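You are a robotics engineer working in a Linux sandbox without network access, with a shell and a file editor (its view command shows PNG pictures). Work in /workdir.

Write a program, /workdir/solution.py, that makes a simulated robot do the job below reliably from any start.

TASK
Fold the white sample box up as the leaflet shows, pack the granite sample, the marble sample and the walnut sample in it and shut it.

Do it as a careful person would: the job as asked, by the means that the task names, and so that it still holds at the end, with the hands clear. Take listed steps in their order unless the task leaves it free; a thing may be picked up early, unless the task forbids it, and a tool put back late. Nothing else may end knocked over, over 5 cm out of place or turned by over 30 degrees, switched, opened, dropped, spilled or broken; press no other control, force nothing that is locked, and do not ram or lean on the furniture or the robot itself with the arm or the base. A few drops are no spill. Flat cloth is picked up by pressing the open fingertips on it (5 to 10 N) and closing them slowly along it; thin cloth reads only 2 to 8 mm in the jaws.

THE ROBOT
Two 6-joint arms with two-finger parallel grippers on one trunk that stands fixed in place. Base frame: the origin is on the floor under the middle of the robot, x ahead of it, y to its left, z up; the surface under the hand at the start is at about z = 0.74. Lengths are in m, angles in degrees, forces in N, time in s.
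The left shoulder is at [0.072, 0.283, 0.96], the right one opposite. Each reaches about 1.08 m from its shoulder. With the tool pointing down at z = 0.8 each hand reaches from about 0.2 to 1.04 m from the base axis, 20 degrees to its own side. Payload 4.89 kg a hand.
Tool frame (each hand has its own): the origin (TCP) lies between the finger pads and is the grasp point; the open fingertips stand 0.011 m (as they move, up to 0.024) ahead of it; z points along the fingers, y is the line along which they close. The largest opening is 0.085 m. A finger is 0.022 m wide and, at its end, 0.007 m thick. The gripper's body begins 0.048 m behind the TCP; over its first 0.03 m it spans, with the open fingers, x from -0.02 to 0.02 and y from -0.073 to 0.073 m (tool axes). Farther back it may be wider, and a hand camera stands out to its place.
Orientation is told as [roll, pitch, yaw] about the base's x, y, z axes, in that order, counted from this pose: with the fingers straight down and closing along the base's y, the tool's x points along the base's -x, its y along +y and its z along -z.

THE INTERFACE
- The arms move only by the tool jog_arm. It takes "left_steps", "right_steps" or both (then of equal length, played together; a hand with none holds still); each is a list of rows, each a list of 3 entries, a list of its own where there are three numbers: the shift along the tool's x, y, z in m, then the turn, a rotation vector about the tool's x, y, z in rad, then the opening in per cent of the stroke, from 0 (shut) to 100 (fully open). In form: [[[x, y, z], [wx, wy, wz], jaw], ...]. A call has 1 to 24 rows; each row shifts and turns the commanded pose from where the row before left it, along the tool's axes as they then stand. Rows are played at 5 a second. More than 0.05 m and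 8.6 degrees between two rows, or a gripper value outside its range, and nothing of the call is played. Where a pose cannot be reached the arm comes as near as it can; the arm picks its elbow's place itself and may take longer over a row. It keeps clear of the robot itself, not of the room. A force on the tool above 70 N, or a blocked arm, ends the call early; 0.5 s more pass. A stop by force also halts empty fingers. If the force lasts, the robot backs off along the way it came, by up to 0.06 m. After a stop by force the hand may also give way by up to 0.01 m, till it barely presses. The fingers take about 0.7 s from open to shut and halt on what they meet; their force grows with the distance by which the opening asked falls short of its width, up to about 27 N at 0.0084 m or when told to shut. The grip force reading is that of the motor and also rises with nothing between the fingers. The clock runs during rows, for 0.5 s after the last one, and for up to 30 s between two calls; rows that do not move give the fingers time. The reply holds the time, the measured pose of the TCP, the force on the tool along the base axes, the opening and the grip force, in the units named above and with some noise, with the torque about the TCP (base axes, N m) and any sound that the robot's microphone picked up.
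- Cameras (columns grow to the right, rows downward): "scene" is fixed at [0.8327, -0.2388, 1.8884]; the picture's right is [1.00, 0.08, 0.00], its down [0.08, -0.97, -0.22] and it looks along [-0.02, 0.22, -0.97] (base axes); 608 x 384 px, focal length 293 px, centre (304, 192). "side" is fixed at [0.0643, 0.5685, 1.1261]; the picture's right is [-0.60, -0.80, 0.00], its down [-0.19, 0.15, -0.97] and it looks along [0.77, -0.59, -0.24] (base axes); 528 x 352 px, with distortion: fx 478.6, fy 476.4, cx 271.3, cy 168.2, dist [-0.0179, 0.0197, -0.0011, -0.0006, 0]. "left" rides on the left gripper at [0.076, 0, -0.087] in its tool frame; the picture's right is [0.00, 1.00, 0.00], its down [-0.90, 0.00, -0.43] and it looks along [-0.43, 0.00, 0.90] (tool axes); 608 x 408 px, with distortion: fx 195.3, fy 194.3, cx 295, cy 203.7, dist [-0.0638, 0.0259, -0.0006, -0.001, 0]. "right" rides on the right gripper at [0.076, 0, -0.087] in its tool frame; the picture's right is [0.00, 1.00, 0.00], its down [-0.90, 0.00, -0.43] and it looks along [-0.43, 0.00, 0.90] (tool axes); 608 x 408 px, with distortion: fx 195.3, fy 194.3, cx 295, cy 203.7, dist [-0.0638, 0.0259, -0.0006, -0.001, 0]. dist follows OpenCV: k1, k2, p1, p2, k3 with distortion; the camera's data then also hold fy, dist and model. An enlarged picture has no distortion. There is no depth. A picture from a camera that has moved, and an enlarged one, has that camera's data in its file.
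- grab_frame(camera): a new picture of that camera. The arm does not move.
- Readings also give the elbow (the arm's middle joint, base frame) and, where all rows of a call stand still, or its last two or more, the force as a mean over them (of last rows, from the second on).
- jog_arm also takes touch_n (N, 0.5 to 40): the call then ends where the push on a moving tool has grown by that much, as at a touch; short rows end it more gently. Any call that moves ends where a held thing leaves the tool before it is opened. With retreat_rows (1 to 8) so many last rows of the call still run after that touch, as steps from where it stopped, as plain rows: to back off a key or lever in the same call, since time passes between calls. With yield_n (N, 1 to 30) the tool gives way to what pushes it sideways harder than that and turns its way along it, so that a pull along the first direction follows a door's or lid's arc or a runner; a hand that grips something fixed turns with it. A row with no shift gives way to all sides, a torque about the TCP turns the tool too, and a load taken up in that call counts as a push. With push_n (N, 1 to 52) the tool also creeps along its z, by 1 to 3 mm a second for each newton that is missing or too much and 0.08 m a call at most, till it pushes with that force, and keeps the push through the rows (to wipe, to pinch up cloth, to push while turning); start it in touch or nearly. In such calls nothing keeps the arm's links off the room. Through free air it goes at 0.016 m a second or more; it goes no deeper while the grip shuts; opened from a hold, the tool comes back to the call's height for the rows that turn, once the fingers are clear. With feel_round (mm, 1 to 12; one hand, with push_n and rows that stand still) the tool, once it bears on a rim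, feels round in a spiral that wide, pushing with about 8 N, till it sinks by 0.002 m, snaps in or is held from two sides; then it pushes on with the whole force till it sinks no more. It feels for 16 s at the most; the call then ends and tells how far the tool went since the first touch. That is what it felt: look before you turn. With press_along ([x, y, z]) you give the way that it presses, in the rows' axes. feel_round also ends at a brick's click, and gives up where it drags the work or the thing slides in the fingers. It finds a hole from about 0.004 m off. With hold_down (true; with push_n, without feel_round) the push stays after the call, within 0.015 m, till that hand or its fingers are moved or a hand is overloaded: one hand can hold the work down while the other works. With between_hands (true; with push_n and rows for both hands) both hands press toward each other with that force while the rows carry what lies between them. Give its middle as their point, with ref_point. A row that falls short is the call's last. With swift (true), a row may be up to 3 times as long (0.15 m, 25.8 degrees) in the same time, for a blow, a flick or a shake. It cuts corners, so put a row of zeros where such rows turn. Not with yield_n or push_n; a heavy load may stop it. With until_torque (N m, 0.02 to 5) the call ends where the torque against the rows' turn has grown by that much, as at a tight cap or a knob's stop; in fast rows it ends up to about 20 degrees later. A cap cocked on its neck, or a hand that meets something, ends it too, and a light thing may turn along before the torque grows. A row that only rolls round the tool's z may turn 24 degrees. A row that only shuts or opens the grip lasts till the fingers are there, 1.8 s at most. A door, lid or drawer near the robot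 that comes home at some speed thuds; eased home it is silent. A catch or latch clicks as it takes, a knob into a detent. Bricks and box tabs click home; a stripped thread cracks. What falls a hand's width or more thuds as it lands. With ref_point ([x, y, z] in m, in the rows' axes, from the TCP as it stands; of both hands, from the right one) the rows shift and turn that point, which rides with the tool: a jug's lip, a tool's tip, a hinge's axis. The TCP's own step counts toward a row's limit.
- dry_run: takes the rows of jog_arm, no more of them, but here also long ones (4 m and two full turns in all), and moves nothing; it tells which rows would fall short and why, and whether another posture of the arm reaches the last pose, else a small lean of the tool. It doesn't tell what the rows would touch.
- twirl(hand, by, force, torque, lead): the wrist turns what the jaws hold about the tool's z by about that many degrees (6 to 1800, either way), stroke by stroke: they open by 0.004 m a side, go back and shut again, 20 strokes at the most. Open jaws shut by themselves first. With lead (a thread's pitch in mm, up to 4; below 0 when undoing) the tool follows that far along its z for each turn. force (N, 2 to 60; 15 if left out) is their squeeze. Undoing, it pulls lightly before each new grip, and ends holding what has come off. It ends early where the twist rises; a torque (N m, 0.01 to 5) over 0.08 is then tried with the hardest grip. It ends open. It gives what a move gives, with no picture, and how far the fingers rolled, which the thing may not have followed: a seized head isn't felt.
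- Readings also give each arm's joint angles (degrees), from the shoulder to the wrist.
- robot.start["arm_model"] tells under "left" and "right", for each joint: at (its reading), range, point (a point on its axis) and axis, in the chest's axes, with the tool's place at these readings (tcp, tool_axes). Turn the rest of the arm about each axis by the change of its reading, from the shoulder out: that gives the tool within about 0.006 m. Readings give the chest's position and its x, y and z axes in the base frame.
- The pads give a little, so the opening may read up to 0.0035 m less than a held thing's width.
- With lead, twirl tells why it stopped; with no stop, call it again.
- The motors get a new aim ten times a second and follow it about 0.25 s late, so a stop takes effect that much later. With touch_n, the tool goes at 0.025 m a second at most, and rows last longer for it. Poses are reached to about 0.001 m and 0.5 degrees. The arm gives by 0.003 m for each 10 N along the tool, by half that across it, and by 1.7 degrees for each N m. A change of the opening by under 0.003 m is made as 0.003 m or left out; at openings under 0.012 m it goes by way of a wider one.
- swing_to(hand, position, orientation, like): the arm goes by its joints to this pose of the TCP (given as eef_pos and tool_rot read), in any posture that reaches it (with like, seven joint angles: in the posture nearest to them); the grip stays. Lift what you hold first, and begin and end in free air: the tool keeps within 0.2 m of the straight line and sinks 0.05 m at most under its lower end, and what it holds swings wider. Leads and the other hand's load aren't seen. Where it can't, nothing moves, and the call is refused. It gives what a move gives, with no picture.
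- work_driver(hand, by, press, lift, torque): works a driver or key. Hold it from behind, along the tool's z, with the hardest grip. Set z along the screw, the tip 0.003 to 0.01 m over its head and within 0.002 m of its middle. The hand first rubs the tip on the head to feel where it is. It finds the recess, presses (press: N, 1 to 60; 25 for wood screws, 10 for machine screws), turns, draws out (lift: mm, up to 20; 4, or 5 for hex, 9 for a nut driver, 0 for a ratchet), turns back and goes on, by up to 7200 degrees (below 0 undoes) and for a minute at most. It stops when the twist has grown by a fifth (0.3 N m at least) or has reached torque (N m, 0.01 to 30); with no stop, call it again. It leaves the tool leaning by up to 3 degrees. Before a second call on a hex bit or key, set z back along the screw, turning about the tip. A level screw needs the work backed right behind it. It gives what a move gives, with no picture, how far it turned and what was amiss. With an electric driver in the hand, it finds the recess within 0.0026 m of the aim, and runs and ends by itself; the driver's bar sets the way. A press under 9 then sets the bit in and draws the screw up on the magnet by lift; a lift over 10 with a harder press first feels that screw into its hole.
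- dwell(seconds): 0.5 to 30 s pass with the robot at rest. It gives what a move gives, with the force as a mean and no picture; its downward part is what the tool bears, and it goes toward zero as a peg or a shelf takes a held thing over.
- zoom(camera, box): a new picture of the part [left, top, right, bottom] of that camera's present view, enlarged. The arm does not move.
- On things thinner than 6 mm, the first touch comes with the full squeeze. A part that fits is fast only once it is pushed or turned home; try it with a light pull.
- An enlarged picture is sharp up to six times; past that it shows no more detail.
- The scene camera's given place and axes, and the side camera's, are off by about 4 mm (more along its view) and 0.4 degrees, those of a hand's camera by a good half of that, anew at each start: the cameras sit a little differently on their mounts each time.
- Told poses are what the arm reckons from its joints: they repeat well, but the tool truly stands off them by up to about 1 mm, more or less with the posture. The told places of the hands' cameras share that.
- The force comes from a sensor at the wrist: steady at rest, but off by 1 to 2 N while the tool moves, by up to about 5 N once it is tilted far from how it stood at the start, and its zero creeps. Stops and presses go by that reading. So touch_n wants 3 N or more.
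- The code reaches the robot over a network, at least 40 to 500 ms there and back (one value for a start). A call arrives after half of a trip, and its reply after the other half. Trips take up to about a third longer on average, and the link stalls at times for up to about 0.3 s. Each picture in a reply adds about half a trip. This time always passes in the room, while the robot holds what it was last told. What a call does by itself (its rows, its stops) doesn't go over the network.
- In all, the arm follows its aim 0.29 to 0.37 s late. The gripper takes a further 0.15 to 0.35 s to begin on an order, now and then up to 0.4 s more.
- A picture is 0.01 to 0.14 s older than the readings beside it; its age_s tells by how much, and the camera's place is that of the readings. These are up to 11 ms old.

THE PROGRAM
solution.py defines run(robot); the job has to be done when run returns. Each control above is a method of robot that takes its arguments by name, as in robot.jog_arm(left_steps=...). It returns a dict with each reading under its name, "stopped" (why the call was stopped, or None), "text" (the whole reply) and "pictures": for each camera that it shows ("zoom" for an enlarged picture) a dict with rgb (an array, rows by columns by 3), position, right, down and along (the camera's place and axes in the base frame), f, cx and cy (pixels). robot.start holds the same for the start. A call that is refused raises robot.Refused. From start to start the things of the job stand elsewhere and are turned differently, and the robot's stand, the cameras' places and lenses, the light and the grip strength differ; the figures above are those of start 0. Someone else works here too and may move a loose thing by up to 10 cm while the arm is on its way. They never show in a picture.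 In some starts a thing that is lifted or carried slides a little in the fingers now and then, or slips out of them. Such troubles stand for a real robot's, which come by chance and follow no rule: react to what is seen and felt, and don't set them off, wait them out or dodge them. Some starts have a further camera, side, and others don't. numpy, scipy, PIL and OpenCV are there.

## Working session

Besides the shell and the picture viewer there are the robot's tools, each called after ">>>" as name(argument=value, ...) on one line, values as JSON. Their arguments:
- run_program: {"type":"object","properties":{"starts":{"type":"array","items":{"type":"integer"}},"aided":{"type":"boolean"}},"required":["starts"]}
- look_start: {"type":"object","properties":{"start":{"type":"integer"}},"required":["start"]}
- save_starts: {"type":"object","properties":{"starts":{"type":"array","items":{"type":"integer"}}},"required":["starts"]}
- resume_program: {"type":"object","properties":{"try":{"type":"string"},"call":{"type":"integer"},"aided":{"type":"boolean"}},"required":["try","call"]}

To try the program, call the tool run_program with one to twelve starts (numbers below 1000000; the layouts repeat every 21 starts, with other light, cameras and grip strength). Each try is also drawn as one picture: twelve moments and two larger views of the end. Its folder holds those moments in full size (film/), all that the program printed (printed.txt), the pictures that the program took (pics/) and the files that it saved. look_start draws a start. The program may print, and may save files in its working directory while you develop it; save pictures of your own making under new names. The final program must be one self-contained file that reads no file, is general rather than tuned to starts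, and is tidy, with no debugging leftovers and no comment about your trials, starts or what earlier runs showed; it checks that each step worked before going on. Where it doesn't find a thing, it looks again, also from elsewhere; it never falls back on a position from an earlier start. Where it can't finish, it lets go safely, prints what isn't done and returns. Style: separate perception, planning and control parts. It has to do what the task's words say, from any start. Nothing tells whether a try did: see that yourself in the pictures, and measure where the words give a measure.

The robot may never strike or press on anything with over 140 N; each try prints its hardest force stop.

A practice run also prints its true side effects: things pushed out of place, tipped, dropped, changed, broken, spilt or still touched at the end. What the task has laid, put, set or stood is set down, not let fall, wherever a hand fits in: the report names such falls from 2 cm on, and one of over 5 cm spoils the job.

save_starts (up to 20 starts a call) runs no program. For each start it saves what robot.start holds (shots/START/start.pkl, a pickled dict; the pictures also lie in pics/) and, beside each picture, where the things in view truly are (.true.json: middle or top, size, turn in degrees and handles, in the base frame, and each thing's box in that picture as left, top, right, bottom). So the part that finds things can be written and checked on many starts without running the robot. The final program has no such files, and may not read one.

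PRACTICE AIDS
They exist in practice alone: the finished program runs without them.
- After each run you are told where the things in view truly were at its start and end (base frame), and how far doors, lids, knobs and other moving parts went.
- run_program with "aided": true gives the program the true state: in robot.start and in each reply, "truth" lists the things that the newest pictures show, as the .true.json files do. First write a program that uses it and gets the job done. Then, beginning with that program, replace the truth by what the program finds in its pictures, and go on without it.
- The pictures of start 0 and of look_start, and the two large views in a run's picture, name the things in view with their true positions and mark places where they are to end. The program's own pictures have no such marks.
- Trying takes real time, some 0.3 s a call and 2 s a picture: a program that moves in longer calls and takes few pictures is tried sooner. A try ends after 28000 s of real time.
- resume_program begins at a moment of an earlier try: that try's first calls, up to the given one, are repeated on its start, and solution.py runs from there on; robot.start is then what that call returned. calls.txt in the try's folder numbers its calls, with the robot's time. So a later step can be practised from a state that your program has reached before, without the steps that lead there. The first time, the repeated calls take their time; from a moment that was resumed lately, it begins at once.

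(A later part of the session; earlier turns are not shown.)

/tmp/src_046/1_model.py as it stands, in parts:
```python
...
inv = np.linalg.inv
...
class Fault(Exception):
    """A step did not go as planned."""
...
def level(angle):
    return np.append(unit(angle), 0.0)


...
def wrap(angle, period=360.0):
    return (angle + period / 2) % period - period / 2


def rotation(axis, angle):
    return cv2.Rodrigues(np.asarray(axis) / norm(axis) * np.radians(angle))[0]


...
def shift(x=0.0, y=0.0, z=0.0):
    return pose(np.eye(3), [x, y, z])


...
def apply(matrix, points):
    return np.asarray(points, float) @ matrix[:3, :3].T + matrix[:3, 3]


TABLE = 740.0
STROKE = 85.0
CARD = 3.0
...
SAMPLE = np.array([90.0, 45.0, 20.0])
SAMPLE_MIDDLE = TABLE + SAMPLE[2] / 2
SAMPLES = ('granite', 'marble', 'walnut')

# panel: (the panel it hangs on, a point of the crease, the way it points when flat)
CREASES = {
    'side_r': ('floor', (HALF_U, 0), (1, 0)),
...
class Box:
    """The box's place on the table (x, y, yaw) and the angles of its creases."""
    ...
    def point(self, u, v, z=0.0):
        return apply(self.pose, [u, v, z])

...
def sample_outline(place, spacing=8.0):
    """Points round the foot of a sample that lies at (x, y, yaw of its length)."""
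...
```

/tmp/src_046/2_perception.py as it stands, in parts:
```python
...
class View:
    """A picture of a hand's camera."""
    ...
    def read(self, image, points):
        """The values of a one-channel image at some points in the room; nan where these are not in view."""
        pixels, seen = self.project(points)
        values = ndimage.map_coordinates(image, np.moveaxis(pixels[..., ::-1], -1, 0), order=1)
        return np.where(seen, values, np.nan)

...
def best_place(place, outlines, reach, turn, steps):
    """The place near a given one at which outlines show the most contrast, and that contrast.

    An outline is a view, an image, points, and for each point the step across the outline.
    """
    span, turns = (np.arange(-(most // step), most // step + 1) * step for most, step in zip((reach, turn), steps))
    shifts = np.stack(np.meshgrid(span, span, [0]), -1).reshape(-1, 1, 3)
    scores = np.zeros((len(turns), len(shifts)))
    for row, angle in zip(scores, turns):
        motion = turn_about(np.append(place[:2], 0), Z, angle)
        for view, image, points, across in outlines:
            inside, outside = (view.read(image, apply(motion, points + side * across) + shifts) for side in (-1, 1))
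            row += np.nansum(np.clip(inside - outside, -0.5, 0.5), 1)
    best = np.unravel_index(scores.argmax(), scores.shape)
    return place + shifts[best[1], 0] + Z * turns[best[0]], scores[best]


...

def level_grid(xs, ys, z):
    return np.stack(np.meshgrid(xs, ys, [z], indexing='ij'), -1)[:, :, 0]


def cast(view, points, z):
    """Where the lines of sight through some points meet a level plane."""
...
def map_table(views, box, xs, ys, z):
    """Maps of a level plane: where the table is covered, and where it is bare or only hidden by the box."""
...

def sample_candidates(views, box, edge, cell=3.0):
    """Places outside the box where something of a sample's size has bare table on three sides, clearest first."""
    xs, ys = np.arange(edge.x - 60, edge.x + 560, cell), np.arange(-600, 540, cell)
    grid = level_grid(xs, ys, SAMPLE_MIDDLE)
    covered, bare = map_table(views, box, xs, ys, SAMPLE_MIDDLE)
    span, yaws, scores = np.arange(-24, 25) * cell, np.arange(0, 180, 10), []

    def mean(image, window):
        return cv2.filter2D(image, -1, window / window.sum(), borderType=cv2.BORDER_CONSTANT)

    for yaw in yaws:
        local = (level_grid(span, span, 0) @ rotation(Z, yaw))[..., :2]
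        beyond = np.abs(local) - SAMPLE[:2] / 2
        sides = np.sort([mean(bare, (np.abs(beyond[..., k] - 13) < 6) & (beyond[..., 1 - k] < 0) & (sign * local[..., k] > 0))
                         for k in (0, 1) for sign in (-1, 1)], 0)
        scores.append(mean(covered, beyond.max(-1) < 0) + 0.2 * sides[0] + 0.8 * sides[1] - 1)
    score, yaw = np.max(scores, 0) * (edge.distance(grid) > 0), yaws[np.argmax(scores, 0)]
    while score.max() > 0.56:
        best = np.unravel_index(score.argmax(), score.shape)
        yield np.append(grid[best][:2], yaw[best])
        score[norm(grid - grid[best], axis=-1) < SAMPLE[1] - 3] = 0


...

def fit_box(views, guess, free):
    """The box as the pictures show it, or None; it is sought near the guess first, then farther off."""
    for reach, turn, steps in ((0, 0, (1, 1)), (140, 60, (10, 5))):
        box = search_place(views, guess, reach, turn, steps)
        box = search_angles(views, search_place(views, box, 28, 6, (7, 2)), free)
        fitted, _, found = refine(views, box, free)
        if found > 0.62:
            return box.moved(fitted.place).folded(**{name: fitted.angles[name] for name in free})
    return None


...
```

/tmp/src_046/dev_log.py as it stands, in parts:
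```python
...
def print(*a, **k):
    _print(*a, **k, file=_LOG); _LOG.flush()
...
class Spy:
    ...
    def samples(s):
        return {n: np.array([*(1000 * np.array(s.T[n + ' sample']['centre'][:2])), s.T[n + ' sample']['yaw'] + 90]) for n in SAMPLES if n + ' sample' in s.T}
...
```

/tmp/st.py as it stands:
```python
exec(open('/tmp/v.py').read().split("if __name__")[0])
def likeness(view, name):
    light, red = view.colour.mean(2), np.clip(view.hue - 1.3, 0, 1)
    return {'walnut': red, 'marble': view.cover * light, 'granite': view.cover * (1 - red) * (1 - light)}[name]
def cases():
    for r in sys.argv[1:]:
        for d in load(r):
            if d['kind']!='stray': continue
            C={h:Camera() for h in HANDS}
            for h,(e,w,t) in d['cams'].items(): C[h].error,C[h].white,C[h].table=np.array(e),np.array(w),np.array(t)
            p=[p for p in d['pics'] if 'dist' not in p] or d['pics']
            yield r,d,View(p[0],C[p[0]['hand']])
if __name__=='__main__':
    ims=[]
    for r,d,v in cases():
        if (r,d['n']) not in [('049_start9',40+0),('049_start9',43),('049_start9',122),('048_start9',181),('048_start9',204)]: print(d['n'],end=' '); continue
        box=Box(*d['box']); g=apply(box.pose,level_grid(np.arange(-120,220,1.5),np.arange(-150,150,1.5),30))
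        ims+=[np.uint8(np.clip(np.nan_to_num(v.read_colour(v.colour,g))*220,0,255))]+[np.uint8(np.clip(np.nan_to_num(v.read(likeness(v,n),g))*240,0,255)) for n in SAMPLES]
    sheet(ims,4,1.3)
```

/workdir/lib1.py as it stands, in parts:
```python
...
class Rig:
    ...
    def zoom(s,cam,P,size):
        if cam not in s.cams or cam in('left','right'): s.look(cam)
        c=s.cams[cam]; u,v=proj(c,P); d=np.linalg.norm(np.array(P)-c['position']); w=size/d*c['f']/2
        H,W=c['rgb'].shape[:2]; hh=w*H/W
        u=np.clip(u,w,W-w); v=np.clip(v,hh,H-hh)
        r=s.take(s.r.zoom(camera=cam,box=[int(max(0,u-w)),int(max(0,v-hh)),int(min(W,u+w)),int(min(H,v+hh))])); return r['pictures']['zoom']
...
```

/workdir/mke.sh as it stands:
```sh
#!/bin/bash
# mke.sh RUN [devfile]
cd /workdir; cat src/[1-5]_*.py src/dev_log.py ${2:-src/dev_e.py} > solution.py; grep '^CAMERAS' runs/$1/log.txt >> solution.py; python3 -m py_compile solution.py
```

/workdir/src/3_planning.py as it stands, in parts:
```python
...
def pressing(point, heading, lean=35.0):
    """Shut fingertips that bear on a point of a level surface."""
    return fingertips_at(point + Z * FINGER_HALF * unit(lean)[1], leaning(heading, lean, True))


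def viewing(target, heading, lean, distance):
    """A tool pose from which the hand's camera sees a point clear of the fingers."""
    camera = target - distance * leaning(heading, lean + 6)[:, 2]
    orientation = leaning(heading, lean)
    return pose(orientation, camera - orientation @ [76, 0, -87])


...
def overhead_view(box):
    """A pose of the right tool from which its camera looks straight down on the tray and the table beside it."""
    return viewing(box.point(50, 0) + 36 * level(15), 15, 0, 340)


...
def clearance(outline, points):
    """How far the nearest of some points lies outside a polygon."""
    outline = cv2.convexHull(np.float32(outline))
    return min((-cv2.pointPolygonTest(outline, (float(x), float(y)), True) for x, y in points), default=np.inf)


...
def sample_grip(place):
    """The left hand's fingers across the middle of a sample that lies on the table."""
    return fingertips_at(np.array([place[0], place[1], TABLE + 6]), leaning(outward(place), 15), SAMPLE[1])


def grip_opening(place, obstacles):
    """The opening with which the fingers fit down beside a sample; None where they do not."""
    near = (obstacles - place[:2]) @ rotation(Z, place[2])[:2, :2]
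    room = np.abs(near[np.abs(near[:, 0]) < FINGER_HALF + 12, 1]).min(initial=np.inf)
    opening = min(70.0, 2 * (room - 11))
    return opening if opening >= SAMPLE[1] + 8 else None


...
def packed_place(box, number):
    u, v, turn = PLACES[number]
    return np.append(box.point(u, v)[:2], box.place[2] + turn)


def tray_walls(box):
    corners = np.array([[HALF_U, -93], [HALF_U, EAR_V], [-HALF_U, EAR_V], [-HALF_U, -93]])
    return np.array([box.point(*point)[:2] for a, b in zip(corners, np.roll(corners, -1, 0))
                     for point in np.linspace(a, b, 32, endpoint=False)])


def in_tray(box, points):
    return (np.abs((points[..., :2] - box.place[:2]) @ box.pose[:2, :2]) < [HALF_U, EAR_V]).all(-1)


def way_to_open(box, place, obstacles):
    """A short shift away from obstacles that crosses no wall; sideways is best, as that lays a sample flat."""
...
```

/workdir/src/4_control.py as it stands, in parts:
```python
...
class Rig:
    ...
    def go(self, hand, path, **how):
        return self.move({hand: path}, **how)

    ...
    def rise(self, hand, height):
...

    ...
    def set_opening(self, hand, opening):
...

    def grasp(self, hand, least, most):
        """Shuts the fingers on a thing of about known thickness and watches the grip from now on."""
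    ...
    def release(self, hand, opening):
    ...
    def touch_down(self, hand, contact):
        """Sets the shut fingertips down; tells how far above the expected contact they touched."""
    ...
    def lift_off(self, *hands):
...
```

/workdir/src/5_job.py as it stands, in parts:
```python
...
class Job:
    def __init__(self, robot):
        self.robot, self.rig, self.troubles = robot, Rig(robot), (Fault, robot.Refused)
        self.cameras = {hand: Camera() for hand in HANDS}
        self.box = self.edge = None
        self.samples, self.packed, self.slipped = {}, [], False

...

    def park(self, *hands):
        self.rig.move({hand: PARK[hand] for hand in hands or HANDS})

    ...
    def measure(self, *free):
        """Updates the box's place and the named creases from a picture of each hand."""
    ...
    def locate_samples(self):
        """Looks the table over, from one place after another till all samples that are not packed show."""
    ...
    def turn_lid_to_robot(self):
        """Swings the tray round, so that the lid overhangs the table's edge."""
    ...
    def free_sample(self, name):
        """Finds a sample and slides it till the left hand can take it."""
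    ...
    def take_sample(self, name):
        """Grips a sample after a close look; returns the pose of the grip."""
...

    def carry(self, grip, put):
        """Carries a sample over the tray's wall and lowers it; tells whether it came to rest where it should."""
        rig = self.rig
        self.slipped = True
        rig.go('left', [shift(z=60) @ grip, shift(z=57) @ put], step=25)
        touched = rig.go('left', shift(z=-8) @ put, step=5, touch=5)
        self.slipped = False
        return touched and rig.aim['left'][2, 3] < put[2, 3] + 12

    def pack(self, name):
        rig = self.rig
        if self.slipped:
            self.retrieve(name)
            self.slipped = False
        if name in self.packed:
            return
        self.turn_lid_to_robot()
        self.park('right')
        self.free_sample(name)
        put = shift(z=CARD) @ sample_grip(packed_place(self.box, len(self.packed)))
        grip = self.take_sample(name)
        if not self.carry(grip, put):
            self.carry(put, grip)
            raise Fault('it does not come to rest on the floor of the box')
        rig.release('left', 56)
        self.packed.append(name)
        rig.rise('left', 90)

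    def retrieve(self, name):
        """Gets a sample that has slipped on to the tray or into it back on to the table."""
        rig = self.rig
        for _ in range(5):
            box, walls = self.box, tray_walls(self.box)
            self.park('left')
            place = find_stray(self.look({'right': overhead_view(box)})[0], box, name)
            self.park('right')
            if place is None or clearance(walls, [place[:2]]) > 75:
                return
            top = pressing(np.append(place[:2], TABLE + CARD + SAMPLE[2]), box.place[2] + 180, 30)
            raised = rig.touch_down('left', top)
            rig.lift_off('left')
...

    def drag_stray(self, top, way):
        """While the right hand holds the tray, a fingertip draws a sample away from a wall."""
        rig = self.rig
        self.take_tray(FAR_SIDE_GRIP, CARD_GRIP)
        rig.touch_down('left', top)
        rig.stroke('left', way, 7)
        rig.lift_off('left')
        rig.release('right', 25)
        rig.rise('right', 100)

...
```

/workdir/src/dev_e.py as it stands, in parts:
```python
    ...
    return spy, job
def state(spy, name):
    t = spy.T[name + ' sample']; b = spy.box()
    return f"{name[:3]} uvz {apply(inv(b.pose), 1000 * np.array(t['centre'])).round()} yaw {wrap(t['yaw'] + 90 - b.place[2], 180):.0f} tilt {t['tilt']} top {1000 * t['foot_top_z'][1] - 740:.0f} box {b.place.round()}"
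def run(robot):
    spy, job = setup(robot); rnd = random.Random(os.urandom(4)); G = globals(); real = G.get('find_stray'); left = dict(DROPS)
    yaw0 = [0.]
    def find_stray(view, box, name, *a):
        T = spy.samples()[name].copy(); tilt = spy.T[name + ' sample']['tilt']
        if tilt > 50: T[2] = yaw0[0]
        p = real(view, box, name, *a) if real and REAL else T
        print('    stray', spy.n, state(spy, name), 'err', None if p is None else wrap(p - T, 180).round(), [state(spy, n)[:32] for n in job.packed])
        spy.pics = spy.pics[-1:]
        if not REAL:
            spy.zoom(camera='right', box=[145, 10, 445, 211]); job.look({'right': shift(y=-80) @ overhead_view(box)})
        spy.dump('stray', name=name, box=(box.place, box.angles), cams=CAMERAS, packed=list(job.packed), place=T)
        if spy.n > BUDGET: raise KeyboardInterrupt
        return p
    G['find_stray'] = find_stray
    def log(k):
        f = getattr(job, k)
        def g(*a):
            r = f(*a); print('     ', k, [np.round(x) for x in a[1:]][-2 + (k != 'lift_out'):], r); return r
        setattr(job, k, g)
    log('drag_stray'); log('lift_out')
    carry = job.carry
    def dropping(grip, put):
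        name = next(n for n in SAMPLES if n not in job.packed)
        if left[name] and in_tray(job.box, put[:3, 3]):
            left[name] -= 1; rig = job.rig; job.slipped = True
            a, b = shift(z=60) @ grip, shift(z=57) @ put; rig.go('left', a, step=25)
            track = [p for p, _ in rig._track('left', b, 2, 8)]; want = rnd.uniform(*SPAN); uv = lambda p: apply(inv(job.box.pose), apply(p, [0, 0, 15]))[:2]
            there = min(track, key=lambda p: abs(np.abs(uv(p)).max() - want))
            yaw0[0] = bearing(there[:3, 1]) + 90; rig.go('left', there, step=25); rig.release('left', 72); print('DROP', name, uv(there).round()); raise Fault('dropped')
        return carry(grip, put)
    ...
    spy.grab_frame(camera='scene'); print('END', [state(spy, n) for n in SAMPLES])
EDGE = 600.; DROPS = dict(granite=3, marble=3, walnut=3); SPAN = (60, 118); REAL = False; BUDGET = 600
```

View /workdir/pics/m.png

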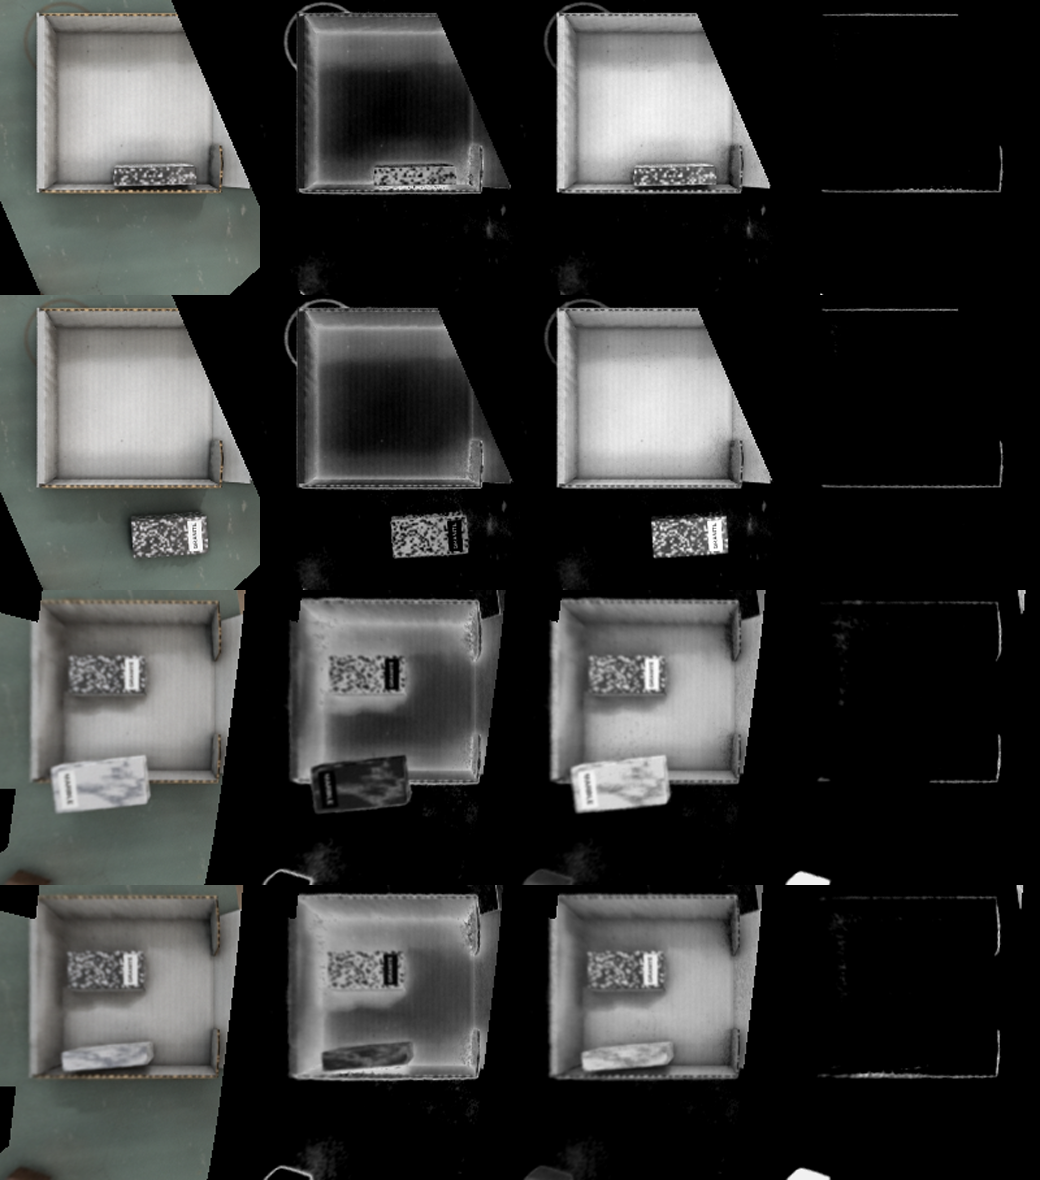

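```bash
cd /workdir && python3 - <<'E'
p='src/2_perception.py'; s=open(p).read()
a=s.index('def sample_candidates'); b=s.index('    score, yaw = np.max(scores, 0)')
s=s[:a]+'''def rectangle_means(inner, outer, cell, size, yaw, band):
    """For a rectangle about each cell: one map's mean in it, and another's along each side, least first."""
    def mean(image, window):
        return cv2.filter2D(image, -1, window / window.sum(), borderType=cv2.BORDER_CONSTANT)

    span = np.arange(-72, 73, cell)
    local = (level_grid(span, span, 0) @ rotation(Z, yaw))[..., :2]
    beyond = np.abs(local) - np.divide(size, 2)
    sides = [(band[0] < beyond[..., k]) & (beyond[..., k] < band[1]) & (beyond[..., 1 - k] < 0) & (sign * local[..., k] > 0)
             for k in (0, 1) for sign in (-1, 1)]
    return mean(inner, beyond.max(-1) < 0), np.sort([mean(outer, side) for side in sides], 0)


def sample_candidates(views, box, edge, cell=3.0):
    """Places outside the box where something of a sample's size has bare table on three sides, clearest first."""
    xs, ys = np.arange(edge.x - 60, edge.x + 560, cell), np.arange(-600, 540, cell)
    grid = level_grid(xs, ys, SAMPLE_MIDDLE)
    covered, bare = map_table(views, box, xs, ys, SAMPLE_MIDDLE)
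    yaws, scores = np.arange(0, 180, 10), []
    for yaw in yaws:
        inside, sides = rectangle_means(covered, bare, cell, SAMPLE[:2], yaw, (7, 19))
        scores.append(inside + 0.2 * sides[0] + 0.8 * sides[1] - 1)
'''+s[b:]
s=s.replace('''def fit_box(''','''def likeness(view, grid, name):
    """A map in which a sample stands out from card and table: by its hue, its light or its speckles."""
    light, cover, hue = (np.nan_to_num(view.read(image, grid)) for image in (view.colour.mean(2), view.cover, view.hue))
    red = np.clip(hue - 1.3, 0, 1)
    speckles = np.clip(np.abs(light - cv2.GaussianBlur(light, (0, 0), 1.5)) / 0.08, 0, 1)
    return {'walnut': red, 'marble': 3 * light * cover * (1 - red), 'granite': speckles}[name]


def find_stray(view, box, name, cell=2.0):
    """The place of a sample that lies, leans or stands in the tray or by it, seen from above; or None."""
    best, place = 0.2, None
    for width, height in POSTURES:
        grid = apply(box.pose, level_grid(np.arange(-110, 200, cell), np.arange(-150, 150, cell), height))
        image = likeness(view, grid, name)
        for yaw in range(0, 180, 6):
            inside, sides = rectangle_means(image, -image, cell, (SAMPLE[0], width), yaw, (1, 7))
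            scores = inside + (sides[0] + sides.mean(0)) / 2
            if scores.max() > best:
                best, place = scores.max(), np.append(grid.reshape(-1, 3)[scores.argmax(), :2], box.place[2] + yaw)
    return place


def fit_box(''')
s=s.replace("\n\n\n\ndef level_grid","\n\n\ndef level_grid")
open(p,'w').write(s)
p='src/1_model.py'; s=open(p).read()
s=s.replace("SAMPLES = ('granite', 'marble', 'walnut')\n","SAMPLES = ('granite', 'marble', 'walnut')\n# Width from above and height of a sample on the floor, on another, on a wall, leaning, and on its edge.\nPOSTURES = ((45, 22), (45, 43), (45, 64), (32, 45), (20, 47))\n")
open(p,'w').write(s)
E
cat > /tmp/st2.py <<'E'
exec(open('/tmp/st.py').read().split("def likeness")[0]+'def cases'+open('/tmp/st.py').read().split("def cases")[1].split("if __name")[0])
src=open('/workdir/src/2_perception.py').read(); a=src.index('def find_stray'); exec(src[a:src.index('def fit_box')].replace('best, place = 0.2','best, place = -9').replace('    return place','    return place, best, W').replace('                best, place = scores','                W = width, height; best, place = scores'))
if __name__=='__main__':
  ims=[]
  for r,d,v in cases():
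    if r=='048_start9' and d['n']>230 or r=='049_start9' and d['n']>175: continue
    box=Box(*d['box']); t=time.time(); o=''
    for n in SAMPLES:
        p,s,W=find_stray(v,box,n); T=d['truth'][n+' sample']; o+=f" | {n[:3]}{'*' if n==d['name'] else ' '} {s:.2f} {W} {(p[:2]-1000*np.array(T['centre'][:2])).round()} {wrap(p[2]-T['yaw']-90,180):.0f}"
    print(r,d['n'],o,round((time.time()-t)/3,1))
E
python3 /tmp/st2.py 049_start9 048_start9
```

```text
049_start9 43  | gra* 0.47 (32, 45) [-0.  1.] -54 | mar  0.68 (20, 47) [  72. -255.] 60 | wal  0.07 (20, 47) [-196. -147.] -83 1.5
049_start9 69  | gra* 0.57 (45, 64) [3. 4.] 1 | mar  0.67 (20, 47) [  71. -257.] 60 | wal  0.04 (20, 47) [-224. -144.] -59 1.4
049_start9 92  | gra* 0.30 (20, 47) [  16. -394.] -79 | mar  0.63 (20, 47) [  71. -257.] 60 | wal  0.04 (20, 47) [-224. -144.] -59 1.5
049_start9 122  | gra* 0.62 (45, 64) [  1. -19.] 2 | mar  1.63 (45, 22) [ -53. -132.] -30 | wal  0.04 (20, 47) [-225. -144.] -59 1.5
049_start9 154  | gra* 0.60 (45, 64) [ 4. 24.] -2 | mar  1.49 (45, 22) [ -37. -141.] -36 | wal  0.04 (20, 47) [-223. -143.] -59 1.6
049_start9 170  | gra* 0.61 (45, 64) [ 4. 25.] -2 | mar  1.44 (45, 22) [ -37. -141.] -36 | wal  0.05 (20, 47) [-225. -144.] -59 1.5
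048_start9 42  | gra* 0.52 (45, 22) [-2. -0.] 1 | mar  0.57 (20, 47) [-145. -316.] 54 | wal  0.21 (45, 64) [-62. -81.] -65 1.5
048_start9 63  | gra* 0.36 (20, 47) [ 235. -204.] 47 | mar  0.63 (20, 47) [-143. -315.] 54 | wal  0.20 (45, 64) [-48. -82.] 73 1.6
048_start9 91  | gra* 0.38 (45, 43) [ -2. -12.] -2 | mar  0.67 (32, 45) [ -75. -174.] -36 | wal  0.16 (45, 64) [-66. -94.] 25 1.5
048_start9 129  | gra* 0.35 (45, 43) [ 13. -16.] -3 | mar  0.58 (20, 47) [-144. -322.] 54 | wal  0.17 (45, 64) [-58. -86.] 55 1.5
048_start9 181  | gra  0.48 (45, 43) [-9.  5.] -7 | mar* 1.11 (45, 64) [-3. -2.] -1 | wal  0.17 (45, 64) [-52. -74.] -47 1.6
048_start9 204  | gra  0.47 (45, 43) [-9.  7.] 5 | mar* 0.74 (20, 47) [-3. -3.] -72 | wal  0.16 (45, 64) [-65. -78.] -77 1.5
048_start9 227  | gra  0.47 (45, 43) [-8.  7.] 5 | mar* 0.72 (20, 47) [-5. -3.] -72 | wal  0.15 (45, 64) [-62. -77.] 85 1.6
```

```bash
cd /workdir && python3 - <<'E'
p='src/2_perception.py'; s=open(p).read()
a=s.index('def find_stray'); b=s.index('def fit_box')
s=s[:a]+'''def find_stray(view, box, name, cell=2.0):
    """The place of a sample that lies, leans or stands in the tray or by it, seen from above; or None."""
    grid = apply(box.pose, level_grid(np.arange(-110, 200, cell), np.arange(-150, 150, cell), 32))
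    image, best, place = likeness(view, grid, name), 0.4, None
    for size in SEEN_FROM_ABOVE:
        for yaw in range(0, 180, 6):
            inside, sides = rectangle_means(image, -image, cell, size, yaw, (1, 8))
            contrasts = np.tanh((inside + sides) / 0.5)
            scores = (contrasts[0] + contrasts.mean(0)) / 2
            if scores.max() > best:
                best, place = scores.max(), np.append(grid.reshape(-1, 3)[scores.argmax(), :2], box.place[2] + yaw)
    return place


'''+s[b:]
open(p,'w').write(s)
p='src/1_model.py'; s=open(p).read()
a=s.index('# Width from above'); b=s.index('\n',s.index('POSTURES ='))
s=s[:a]+"SEEN_FROM_ABOVE = ((88, 44), (100, 50), (94, 34), (94, 22))  # lying low, lying high, leaning, on its edge"+s[b:]
open(p,'w').write(s)
E
sed -i "s/replace('best, place = 0.2','best, place = -9')/replace('0.4, None','-9, None')/; s/W = width, height/W = size/" /tmp/st2.py; python3 /tmp/st2.py 049_start9 048_start9
```

```text
049_start9 43  | gra* 0.75 (94, 34) [-0.  1.] -54 | mar  0.73 (94, 22) [  62. -363.] 48 | wal  0.12 (94, 22) [-198. -144.] -83 1.2
049_start9 69  | gra* 0.82 (100, 50) [0. 1.] 1 | mar  0.78 (94, 34) [-101. -287.] 66 | wal  0.09 (94, 22) [-228. -139.] -59 1.2
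049_start9 92  | gra* 0.56 (94, 22) [ 238. -202.] -79 | mar  0.73 (94, 22) [  61. -365.] 48 | wal  0.09 (94, 22) [-205. -343.] -65 1.2
049_start9 122  | gra* 0.87 (100, 50) [ 1. -7.] -4 | mar  1.00 (88, 44) [ -52. -136.] -36 | wal  0.09 (94, 22) [-226. -140.] -59 1.2
049_start9 154  | gra* 0.86 (100, 50) [ 2. 37.] -2 | mar  1.00 (88, 44) [ -35. -145.] -36 | wal  0.10 (94, 22) [-227. -140.] -59 1.2
049_start9 170  | gra* 0.86 (100, 50) [ 3. 35.] -2 | mar  1.00 (88, 44) [ -35. -145.] -36 | wal  0.09 (94, 22) [-227. -140.] -59 1.2
048_start9 42  | gra* 0.78 (88, 44) [-4. -0.] 1 | mar  0.69 (94, 22) [  67. -322.] 42 | wal  0.10 (94, 22) [-297. -307.] -5 1.3
048_start9 63  | gra* 0.65 (94, 22) [ 247. -206.] 65 | mar  0.73 (94, 22) [  67. -311.] 42 | wal  0.10 (94, 22) [-277. -171.] -5 1.2
048_start9 91  | gra* 0.67 (100, 50) [ 1. -7.] -2 | mar  0.83 (94, 34) [ -77. -170.] -36 | wal  0.17 (94, 22) [-222. -139.] -65 1.3
048_start9 129  | gra* 0.62 (94, 22) [213. -17.] 87 | mar  0.73 (94, 34) [ -91. -167.] -36 | wal  0.18 (94, 22) [-228. -146.] -59 1.2
048_start9 181  | gra  0.75 (100, 50) [-4.  2.] -1 | mar* 0.92 (100, 50) [11.  2.] -1 | wal  0.11 (94, 22) [-302. -319.] -11 1.2
048_start9 204  | gra  0.74 (100, 50) [-3.  4.] -1 | mar* 0.82 (94, 22) [ 1. -2.] -72 | wal  0.17 (94, 22) [-137. -161.] -59 1.1
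048_start9 227  | gra  0.76 (100, 50) [-7.  4.] -1 | mar* 0.82 (94, 22) [ 2. -2.] -72 | wal  0.17 (94, 22) [-148. -158.] -59 1.2
```

```bash
cd /workdir && python3 - <<'E'
p='src/2_perception.py'; s=open(p).read()
a=s.index('def rectangle_means'); b=s.index('    score, yaw = np.max(scores, 0)')
s=s[:a]+'''def band_means(image, cell, size, yaw, near, far):
    """For a rectangle about each cell of a map, the means over four bands that lie so far outside its sides."""
    span = np.arange(-72, 73, cell)
    local = (level_grid(span, span, 0) @ rotation(Z, yaw))[..., :2]
    beyond = np.abs(local) - np.divide(size, 2)
    bands = [(near < beyond[..., k]) & (beyond[..., k] < far) & (beyond[..., 1 - k] < 0) & (sign * local[..., k] >= 0)
             for k in (0, 1) for sign in (-1, 1)]
    return np.array([cv2.filter2D(image, -1, band / band.sum(), borderType=cv2.BORDER_CONSTANT) for band in bands])


def sample_candidates(views, box, edge, cell=3.0):
    """Places outside the box where something of a sample's size has bare table on three sides, clearest first."""
    xs, ys = np.arange(edge.x - 60, edge.x + 560, cell), np.arange(-600, 540, cell)
    grid = level_grid(xs, ys, SAMPLE_MIDDLE)
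    covered, bare = map_table(views, box, xs, ys, SAMPLE_MIDDLE)
    yaws, scores = np.arange(0, 180, 10), []
    for yaw in yaws:
        inside = band_means(covered, cell, SAMPLE[:2], yaw, -np.inf, 0).mean(0)
        sides = np.sort(band_means(bare, cell, SAMPLE[:2], yaw, 7, 19), 0)
        scores.append(inside + 0.2 * sides[0] + 0.8 * sides[1] - 1)
'''+s[b:]
s=s.replace('''            inside, sides = rectangle_means(image, -image, cell, size, yaw, (1, 8))
            contrasts = np.tanh((inside + sides) / 0.5)
            scores = (contrasts[0] + contrasts.mean(0)) / 2
''','''            inside, outside = (band_means(image, cell, size, yaw, *band) for band in ((-9, 0), (1, 7)))
            contrasts = np.tanh((inside - outside) / 0.5)
            scores = (contrasts.min(0) + contrasts.mean(0)) / 2
''')
open(p,'w').write(s)
E
python3 /tmp/st2.py 049_start9 048_start9
```

```text
049_start9 43  | gra* 0.64 (94, 34) [-2.  3.] -54 | mar  0.63 (94, 22) [-136. -234.] 66 | wal  0.11 (94, 22) [-228. -140.] -59 1.6
049_start9 69  | gra* 0.72 (88, 44) [0. 1.] -5 | mar  0.69 (94, 34) [-104. -288.] 66 | wal  0.08 (94, 22) [-228. -141.] -59 1.6
049_start9 92  | gra* 0.47 (94, 22) [ 238. -202.] -85 | mar  0.66 (94, 22) [-135. -227.] 66 | wal  0.08 (94, 22) [-232. -145.] -53 1.6
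049_start9 122  | gra* 0.75 (100, 50) [ 1. -7.] -4 | mar  1.00 (88, 44) [ -52. -134.] -36 | wal  0.09 (94, 22) [-231. -145.] -53 1.6
049_start9 154  | gra* 0.70 (100, 50) [ 4. 37.] -2 | mar  0.99 (88, 44) [ -35. -145.] -36 | wal  0.09 (94, 22) [-232. -146.] -53 1.6
049_start9 170  | gra* 0.71 (100, 50) [ 4. 37.] -2 | mar  0.99 (88, 44) [ -35. -145.] -36 | wal  0.09 (94, 22) [-232. -146.] -53 1.6
048_start9 42  | gra* 0.76 (88, 44) [-4. -0.] 1 | mar  0.58 (94, 22) [-146. -324.] 60 | wal  0.10 (94, 22) [-230. -144.] -53 1.6
048_start9 63  | gra* 0.44 (94, 22) [ 240. -201.] 77 | mar  0.67 (94, 22) [-144. -319.] 60 | wal  0.08 (94, 22) [-230. -143.] -53 1.6
048_start9 91  | gra* 0.61 (100, 50) [-3. -6.] -2 | mar  0.70 (88, 44) [ -74. -180.] -42 | wal  0.14 (94, 22) [-231. -148.] -53 1.6
048_start9 129  | gra* 0.54 (88, 44) [  6. -11.] -3 | mar  0.58 (94, 22) [-145. -330.] 60 | wal  0.14 (94, 22) [-228. -146.] -59 1.7
048_start9 181  | gra  0.69 (88, 44) [-2. -2.] -1 | mar* 0.92 (100, 50) [10.  5.] -1 | wal  0.10 (94, 22) [-279. -340.] -65 1.6
048_start9 204  | gra  0.71 (88, 44) [-1. -0.] -1 | mar* 0.78 (94, 22) [2. 0.] -72 | wal  0.10 (94, 22) [-230. -150.] -53 1.7
048_start9 227  | gra  0.71 (88, 44) [-1. -1.] -1 | mar* 0.78 (94, 22) [2. 0.] -72 | wal  0.11 (94, 22) [-225. -148.] -59 1.6
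```

```bash
cd /workdir && python3 - <<'E'
p='src/2_perception.py'; s=open(p).read()
s=s.replace("np.arange(-110, 200, cell), np.arange(-150, 150, cell), 32))","np.arange(-110, 190, cell), np.arange(-140, 130, cell), 32))")
s=s.replace("likeness(view, grid, name), 0.4, None","likeness(view, grid, name), 0.45, None")
s=s.replace("band / band.sum(), borderType=cv2.BORDER_CONSTANT)","band / band.sum(), borderType=cv2.BORDER_REPLICATE)")
open(p,'w').write(s)
p='src/3_planning.py'; s=open(p).read()
s=s.replace("    return viewing(box.point(50, 0) + 36 * level(15), 15, 0, 340)","    return viewing(box.point(45, -12), box.place[2] - 90, 0, 340)")
open(p,'w').write(s)
p='src/5_job.py'; s=open(p).read()
s=s.replace("self.samples, self.packed, self.slipped = {}, [], False","self.samples, self.taken_from, self.packed = {}, {}, []")
s=s.replace('''    def park(self''','''    def look_into_tray(self):
        self.park('left')
        self.rig.go('right', [(overhead_view(self.box), STROKE)] * 3)
        picture = self.robot.zoom(camera='right', box=[145, 0, 445, 222])['pictures']['zoom']
        self.park('right')
        return View(picture, self.cameras['right'])

    def park(self''')
a=s.index('    def carry('); b=s.index('    def drag_stray')
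s=s[:a]+'''    def carry(self, grip, put):
        """Carries a sample over the tray's wall and lowers it; tells whether it came to rest where it should."""
        rig = self.rig
        rig.go('left', [shift(z=60) @ grip, shift(z=57) @ put], step=25)
        return rig.go('left', shift(z=-8) @ put, step=5, touch=5) and rig.aim['left'][2, 3] < put[2, 3] + 12

    def pack(self, name):
        rig = self.rig
        if name in self.taken_from and name not in self.packed:
            self.retrieve(name)
        if name in self.packed:
            return
        self.turn_lid_to_robot()
        self.park('right')
        self.free_sample(name)
        put = shift(z=CARD) @ sample_grip(packed_place(self.box, len(self.packed)))
        grip = self.take_sample(name)
        self.taken_from[name] = self.samples[name]
        if not self.carry(grip, put):
            self.carry(put, grip)
            raise Fault('it does not come to rest on the floor of the box')
        rig.release('left', 56)
        self.packed.append(name)
        rig.rise('left', 90)

    def retrieve(self, name):
        """Gets a sample that has slipped against the tray or into it to lie flat on the table again."""
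        self.park('right')
        self.locate_samples()
        if name in self.samples and clearance(tray_walls(self.box), [self.samples[name][:2]]) > 70:
            return
        for _ in range(5):
            box, walls = self.box, tray_walls(self.box)
            place = find_stray(self.look_into_tray(), box, name)
            if place is None:
                return
            top = pressing(np.append(place[:2], TABLE + CARD + SAMPLE[2]), box.place[2] + 180, 30)
            raised = self.rig.touch_down('left', top)
            self.rig.lift_off('left')
            inside, flat = in_tray(box, place), raised < 4
            if flat and not inside:
                return
            if flat and len(self.packed) == len(SAMPLES) - 1 and clearance(sample_outline(place), walls) > 9:
                self.packed.append(name)
                return
            others = [sample_outline(packed_place(box, number)) for number in range(len(self.packed)) if flat]
            obstacles = np.vstack([walls, *others])
            opening = grip_opening(place, obstacles)
            if inside and opening and self.lift_out(name, place, max(raised, 0), opening):
                return
            self.drag_stray(top, way_to_open(box, place, obstacles))
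            self.measure()
        raise Fault('it cannot be got out of the tray')

    def lift_out(self, name, place, raised, opening):
        """Takes a sample back to where it came from; tells whether the fingers got it by its width."""
        rig = self.rig
        grip = shift(z=CARD + raised) @ sample_grip(place)
        rig.go('left', [(shift(z=70) @ grip, opening), shift(z=40) @ grip], step=20)
        rig.go('left', grip, step=5, touch=5)
        rig.set_opening('left', 0)
        gripped = 40 < rig.width('left') < 50
        if gripped:
            rig.grasp('left', 40, 50)
            self.carry(rig.aim['left'], shift(z=min(raised, 6)) @ sample_grip(self.taken_from[name]))
        rig.release('left', opening)
        rig.rise('left', 90)
        return gripped

'''+s[b:]
open(p,'w').write(s)
p='src/dev_e.py'; s=open(p).read()
s=s.replace("rig = job.rig; job.slipped = True","rig = job.rig").replace("REAL = False","REAL = True").replace("BUDGET = 600","BUDGET = 800")
s=s.replace("def state(spy, name):\n    t = spy.T[name + ' sample']; b = spy.box()\n","def state(spy, name):\n    t = spy.T[name + ' sample']; b = spy.box()\n    if t['t'] < spy.t - 20: return name[:3] + ' stale'\n")
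s=s.replace("'err', None if p is None else wrap(p - T, 180).round(),","'seen', None if p is None else (apply(inv(box.pose), [*p[:2], 0])[:2].round(), round(wrap(p[2] - box.place[2], 180))),")
s=s.replace("packed=list(job.packed), place=T)","packed=list(job.packed), place=T, found=p)")
s=s.replace("log('drag_stray');","td = job.rig.touch_down; job.rig.touch_down = lambda *a: (r := td(*a), print('      raised', round(r)))[0]; log('drag_stray');")
open(p,'w').write(s)
E
./mke.sh 046_start9
```

```text
(no output)
```

>>> resume_program(try="046_start9", call=241, aided=true)

```text
start 9: the program ran to its end; ended at 2553 s after 807 calls; force stops 0; side effects: marble sample was let fall 3 cm into its place; picture: runs/050_start9/film.png
truly, at the start (base frame, m): white sample box middle [0.778, -0.201, 0.741], turned 178.0 degrees; granite sample middle [0.66, 0.168, 0.75], turned -73.0 degrees; white sample box inside top [0.778, -0.202, 0.743], turned 178.0 degrees; marble sample middle [0.778, 0.126, 0.75], turned 118.0 degrees; walnut sample middle [0.931, 0.078, 0.75], turned 153.0 degrees; white sample box right back ear middle [0.655, -0.318, 0.741], turned to 0.0 degrees (shut 90.0, open 0.0); white sample box right side middle [0.66, -0.196, 0.741], turned to 0.0 degrees (shut 90.0, open 0.0); white sample box back wall middle [0.773, -0.324, 0.741], turned to -0.0 degrees (shut 90.0, open 0.0); white sample box right lid wing middle [0.659, -0.44, 0.741], turned to 0.0 degrees (shut 90.0, open 0.0); white sample box right front ear middle [0.665, -0.071, 0.741], turned to 0.0 degrees (shut 90.0, open 0.0); white sample box lid middle [0.768, -0.442, 0.741], turned to 0.0 degrees (shut 90.0, open 0.0); white sample box front wall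 middle [0.783, -0.078, 0.741], turned to -0.0 degrees (shut 90.0, open 0.0); white sample box wall top middle [0.784, -0.053, 0.741], turned to 0.0 degrees (shut 90.0, open 0.0); white sample box left back ear middle [0.89, -0.328, 0.741], turned to 0.0 degrees (shut 90.0, open 0.0); white sample box left side middle [0.896, -0.206, 0.741], turned to 0.0 degrees (shut 90.0, open 0.0); white sample box inner wall middle [0.785, -0.028, 0.741], turned to 0.0 degrees (shut 90.0, open 0.0)
truly, at the end (base frame, m): white sample box middle [0.752, -0.195, 0.741], turned 78.0 degrees; granite sample middle [0.775, -0.225, 0.753], turned 78.0 degrees; white sample box inside top [0.75, -0.194, 0.743], turned 78.0 degrees; marble sample middle [0.789, -0.069, 0.762], turned -14.0 degrees; walnut sample middle [0.931, 0.078, 0.75], turned 153.0 degrees; white sample box left lid wing middle [0.518, -0.239, 0.824], turned to 86.3 degrees (shut 90.0, open 0.0); white sample box left back ear middle [0.638, -0.244, 0.763], turned to 85.4 degrees (shut 90.0, open 0.0)
truly, parts that move: white sample box right back ear turns from 90 (shut) to 0 (open) degrees: 0 at the start, 0 to 86.2 on the way, 86.1 at the end; white sample box right side turns from 90 (shut) to 0 (open) degrees: 0 at the start, 0 to 89.5 on the way, 89 at the end; white sample box back wall turns from 90 (shut) to 0 (open) degrees: -0 at the start, -0 to 32.9 on the way, 30 at the end; white sample box right lid wing turns from 90 (shut) to 0 (open) degrees: 0 at the start, 0 to 85.6 on the way, 85.4 at the end; white sample box right front ear turns from 90 (shut) to 0 (open) degrees: 0 at the start, 0 to 89.5 on the way, 89.5 at the end; white sample box lid turns from 90 (shut) to 0 (open) degrees: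 0 at the start, -2.1 to 0 on the way, -2.1 at the end; white sample box front wall turns from 90 (shut) to 0 (open) degrees: -0 at the start, -0 to 89.6 on the way, 89.5 at the end; white sample box wall top turns from 90 (shut) to 0 (open) degrees: 0 at the start, 0 to 78.4 on the way, 78.4 at the end
```

```bash
cd /workdir; cut -c1-190 runs/050_start9/log.txt | head -120
```

```text
== pack the granite sample 4
DROP granite [117.  40.]
Trying to pack the granite sample: dropped.
    stray 44 gra stale seen (array([158.,  50.]), 84) []
      raised -4
DROP granite [78. 16.]
Trying to pack the granite sample: dropped.
    stray 83 gra uvz [60. 14. 25.] yaw -25 tilt 90 top 48 box [ 750. -170.   82.] seen (array([62., 16.]), 84) []
      raised 24
      raised 22
      drag_stray [array([ -7., -39.])] None
    stray 105 gra uvz [25. 16. 13.] yaw 86 tilt 0 top 23 box [ 751. -171.   82.] seen (array([26., 14.]), -90) []
      raised -2
      lift_out [np.int64(0), np.float64(70.0)] True
DROP granite [105.  31.]
Trying to pack the granite sample: dropped.
    stray 147 gra uvz [132.  22.  22.] yaw 83 tilt 90 top 45 box [ 750. -176.   81.] seen (array([136.,  22.]), 84) []
      raised 20
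      raised 20
      drag_stray [array([ 5., 30.])] None
    stray 169 gra uvz [133.  22.  22.] yaw 33 tilt 90 top 45 box [ 750. -177.   81.] seen (array([136.,  20.]), 84) []
      raised 19
      raised 20
      drag_stray [array([ 5., 30.])] None
    stray 191 gra uvz [134.  22.  22.] yaw 60 tilt 90 top 45 box [ 750. -178.   81.] seen (array([136.,  22.]), 84) []
      raised 20
      raised 21
      drag_stray [array([ 5., 30.])] None
    stray 213 gra uvz [135.  22.  22.] yaw 83 tilt 90 top 45 box [ 750. -179.   81.] seen (array([138.,  22.]), 84) []
      raised 19
      raised 20
      drag_stray [array([10., 28.])] None
    stray 235 gra uvz [136.  25.  22.] yaw -35 tilt 90 top 45 box [ 750. -180.   80.] seen (array([138.,  22.]), 84) []
      raised 20
      raised 20
      drag_stray [array([10., 28.])] None
Trying to pack the granite sample: it cannot be got out of the tray.
    stray 268 gra uvz [136.  24.  22.] yaw 52 tilt 90 top 45 box [ 749. -180.   80.] seen (array([140.,  24.]), 84) []
      raised 20
      raised 19
      drag_stray [array([10., 28.])] None
    stray 290 gra uvz [138.  24.  22.] yaw 84 tilt 90 top 45 box [ 749. -182.   80.] seen (array([140.,  22.]), 84) []
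      raised 20
      raised 20
      drag_stray [array([10., 28.])] None
    stray 312 gra uvz [138.  24.  22.] yaw 5 tilt 90 top 45 box [ 749. -182.   80.] seen (array([142.,  22.]), 84) []
      raised 19
      raised 20
      drag_stray [array([10., 28.])] None
    stray 334 gra uvz [140.  25.  22.] yaw 3 tilt 90 top 45 box [ 749. -184.   80.] seen (array([142.,  24.]), 84) []
      raised 20
      raised 21
      drag_stray [array([10., 28.])] None
    stray 356 gra uvz [141.  25.  22.] yaw 84 tilt 90 top 45 box [ 749. -185.   80.] seen (array([144.,  24.]), -90) []
      raised 20
      raised 19
      drag_stray [array([ 5., 30.])] None
Trying to pack the granite sample: it cannot be got out of the tray.
    stray 389 gra uvz [142.  25.  22.] yaw -27 tilt 90 top 45 box [ 749. -186.   80.] seen (array([144.,  26.]), 84) []
      raised 20
      raised 20
      drag_stray [array([10., 28.])] None
    stray 411 gra uvz [143.  25.  22.] yaw 3 tilt 90 top 45 box [ 749. -187.   80.] seen (array([146.,  26.]), -90) []
      raised 19
      raised 20
      drag_stray [array([ 5., 30.])] None
    stray 433 gra uvz [143.  28.  22.] yaw 5 tilt 90 top 45 box [ 749. -188.   79.] seen (array([142.,  26.]), -90) []
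      raised 21
      raised 21
      drag_stray [array([ 5., 30.])] None
    stray 455 gra stale seen None []
== pack the marble sample 469
DROP marble [ 67. -23.]
Trying to pack the marble sample: dropped.
    stray 503 mar uvz [ 66. -25.  13.] yaw -88 tilt 0 top 23 box [ 750. -188.   79.] seen (array([ 64., -24.]), -90) ['gra uvz [-25. -28.  13.] yaw 89 ']
      raised -2
      raised -1
      drag_stray [array([-28., -10.])] None
    stray 527 mar uvz [ 57. -12.  13.] yaw -88 tilt 0 top 23 box [ 750. -189.   79.] seen (array([ 60., -12.]), -84) ['gra uvz [-25. -29.  13.] yaw 89 ']
      raised -1
      raised -1
      drag_stray [array([ 23., -19.])] None
    stray 551 mar uvz [ 45. -34.  13.] yaw 89 tilt 0 top 23 box [ 751. -191.   79.] seen (array([ 44., -34.]), -90) ['gra uvz [-25. -28.  13.] yaw 89 ']
      raised -1
      lift_out [np.int64(0), np.float64(67.0)] True
DROP marble [ 74. -22.]
Trying to pack the marble sample: dropped.
    stray 598 mar uvz [ 57. -21.  25.] yaw -8 tilt 90 top 48 box [ 751. -191.   79.] seen (array([ 60., -26.]), -84) ['gra uvz [-25. -28.  13.] yaw 89 ']
      raised 22
      raised 23
      drag_stray [array([-14., -38.])] None
    stray 622 mar uvz [ 40. -16.  13.] yaw -86 tilt 180 top 23 box [ 751. -192.   79.] seen (array([ 42., -16.]), -84) ['gra uvz [-25. -28.  13.] yaw 89 ']
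      raised -2
      lift_out [np.int64(0), np.float64(59.0)] True
DROP marble [ 98. -17.]
Trying to pack the marble sample: dropped.
    stray 670 mar uvz [128. -15.  22.] yaw 86 tilt 90 top 45 box [ 750. -192.   79.] seen (array([130., -14.]), 84) ['gra uvz [-25. -29.  13.] yaw -90']
      raised 20
      raised 20
      drag_stray [array([14., 38.])] None
    stray 695 mar uvz [128. -14.  22.] yaw 62 tilt 90 top 45 box [ 751. -192.   79.] seen (array([132., -14.]), 84) ['gra uvz [-25. -28.  13.] yaw -90']
      raised 20
      raised 20
      drag_stray [array([14., 38.])] None
    stray 717 mar uvz [128. -12.  22.] yaw 12 tilt 90 top 45 box [ 751. -192.   78.] seen (array([134., -14.]), -90) ['gra uvz [-24. -30.  13.] yaw -89']
      raised 19
      raised 19
      drag_stray [array([ 7., 39.])] None
    stray 739 mar uvz [130. -11.  22.] yaw 89 tilt 90 top 45 box [ 751. -194.   78.] seen (array([134., -12.]), -90) ['gra uvz [-24. -30.  13.] yaw -90']
      raised 19
      raised 19
      drag_stray [array([ 7., 39.])] None
    stray 764 mar uvz [130. -11.  22.] yaw 52 tilt 90 top 45 box [ 751. -194.   78.] seen (array([134., -12.]), 84) ['gra uvz [-24. -30.  13.] yaw -90']
      raised 19
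      raised 20
      drag_stray [array([14., 38.])] None
Trying to pack the marble sample: it cannot be got out of the tray.
    stray 806 mar uvz [131. -10.  22.] yaw -2 tilt 90 top 45 box [ 752. -195.   78.] seen (array([134., -10.]), -90) ['gra uvz [-25. -29.  13.] yaw -90']
BUDGET
END ['gra uvz [-25. -29.  13.] yaw -90 tilt 180 top 23 box [ 752. -195.   78.]', 'mar uvz [131. -10.  22.] yaw -2 tilt 90 top 45 box [ 752. -195.   78.]', 'wal uvz [ 304. -118.   10.] yaw -1
```

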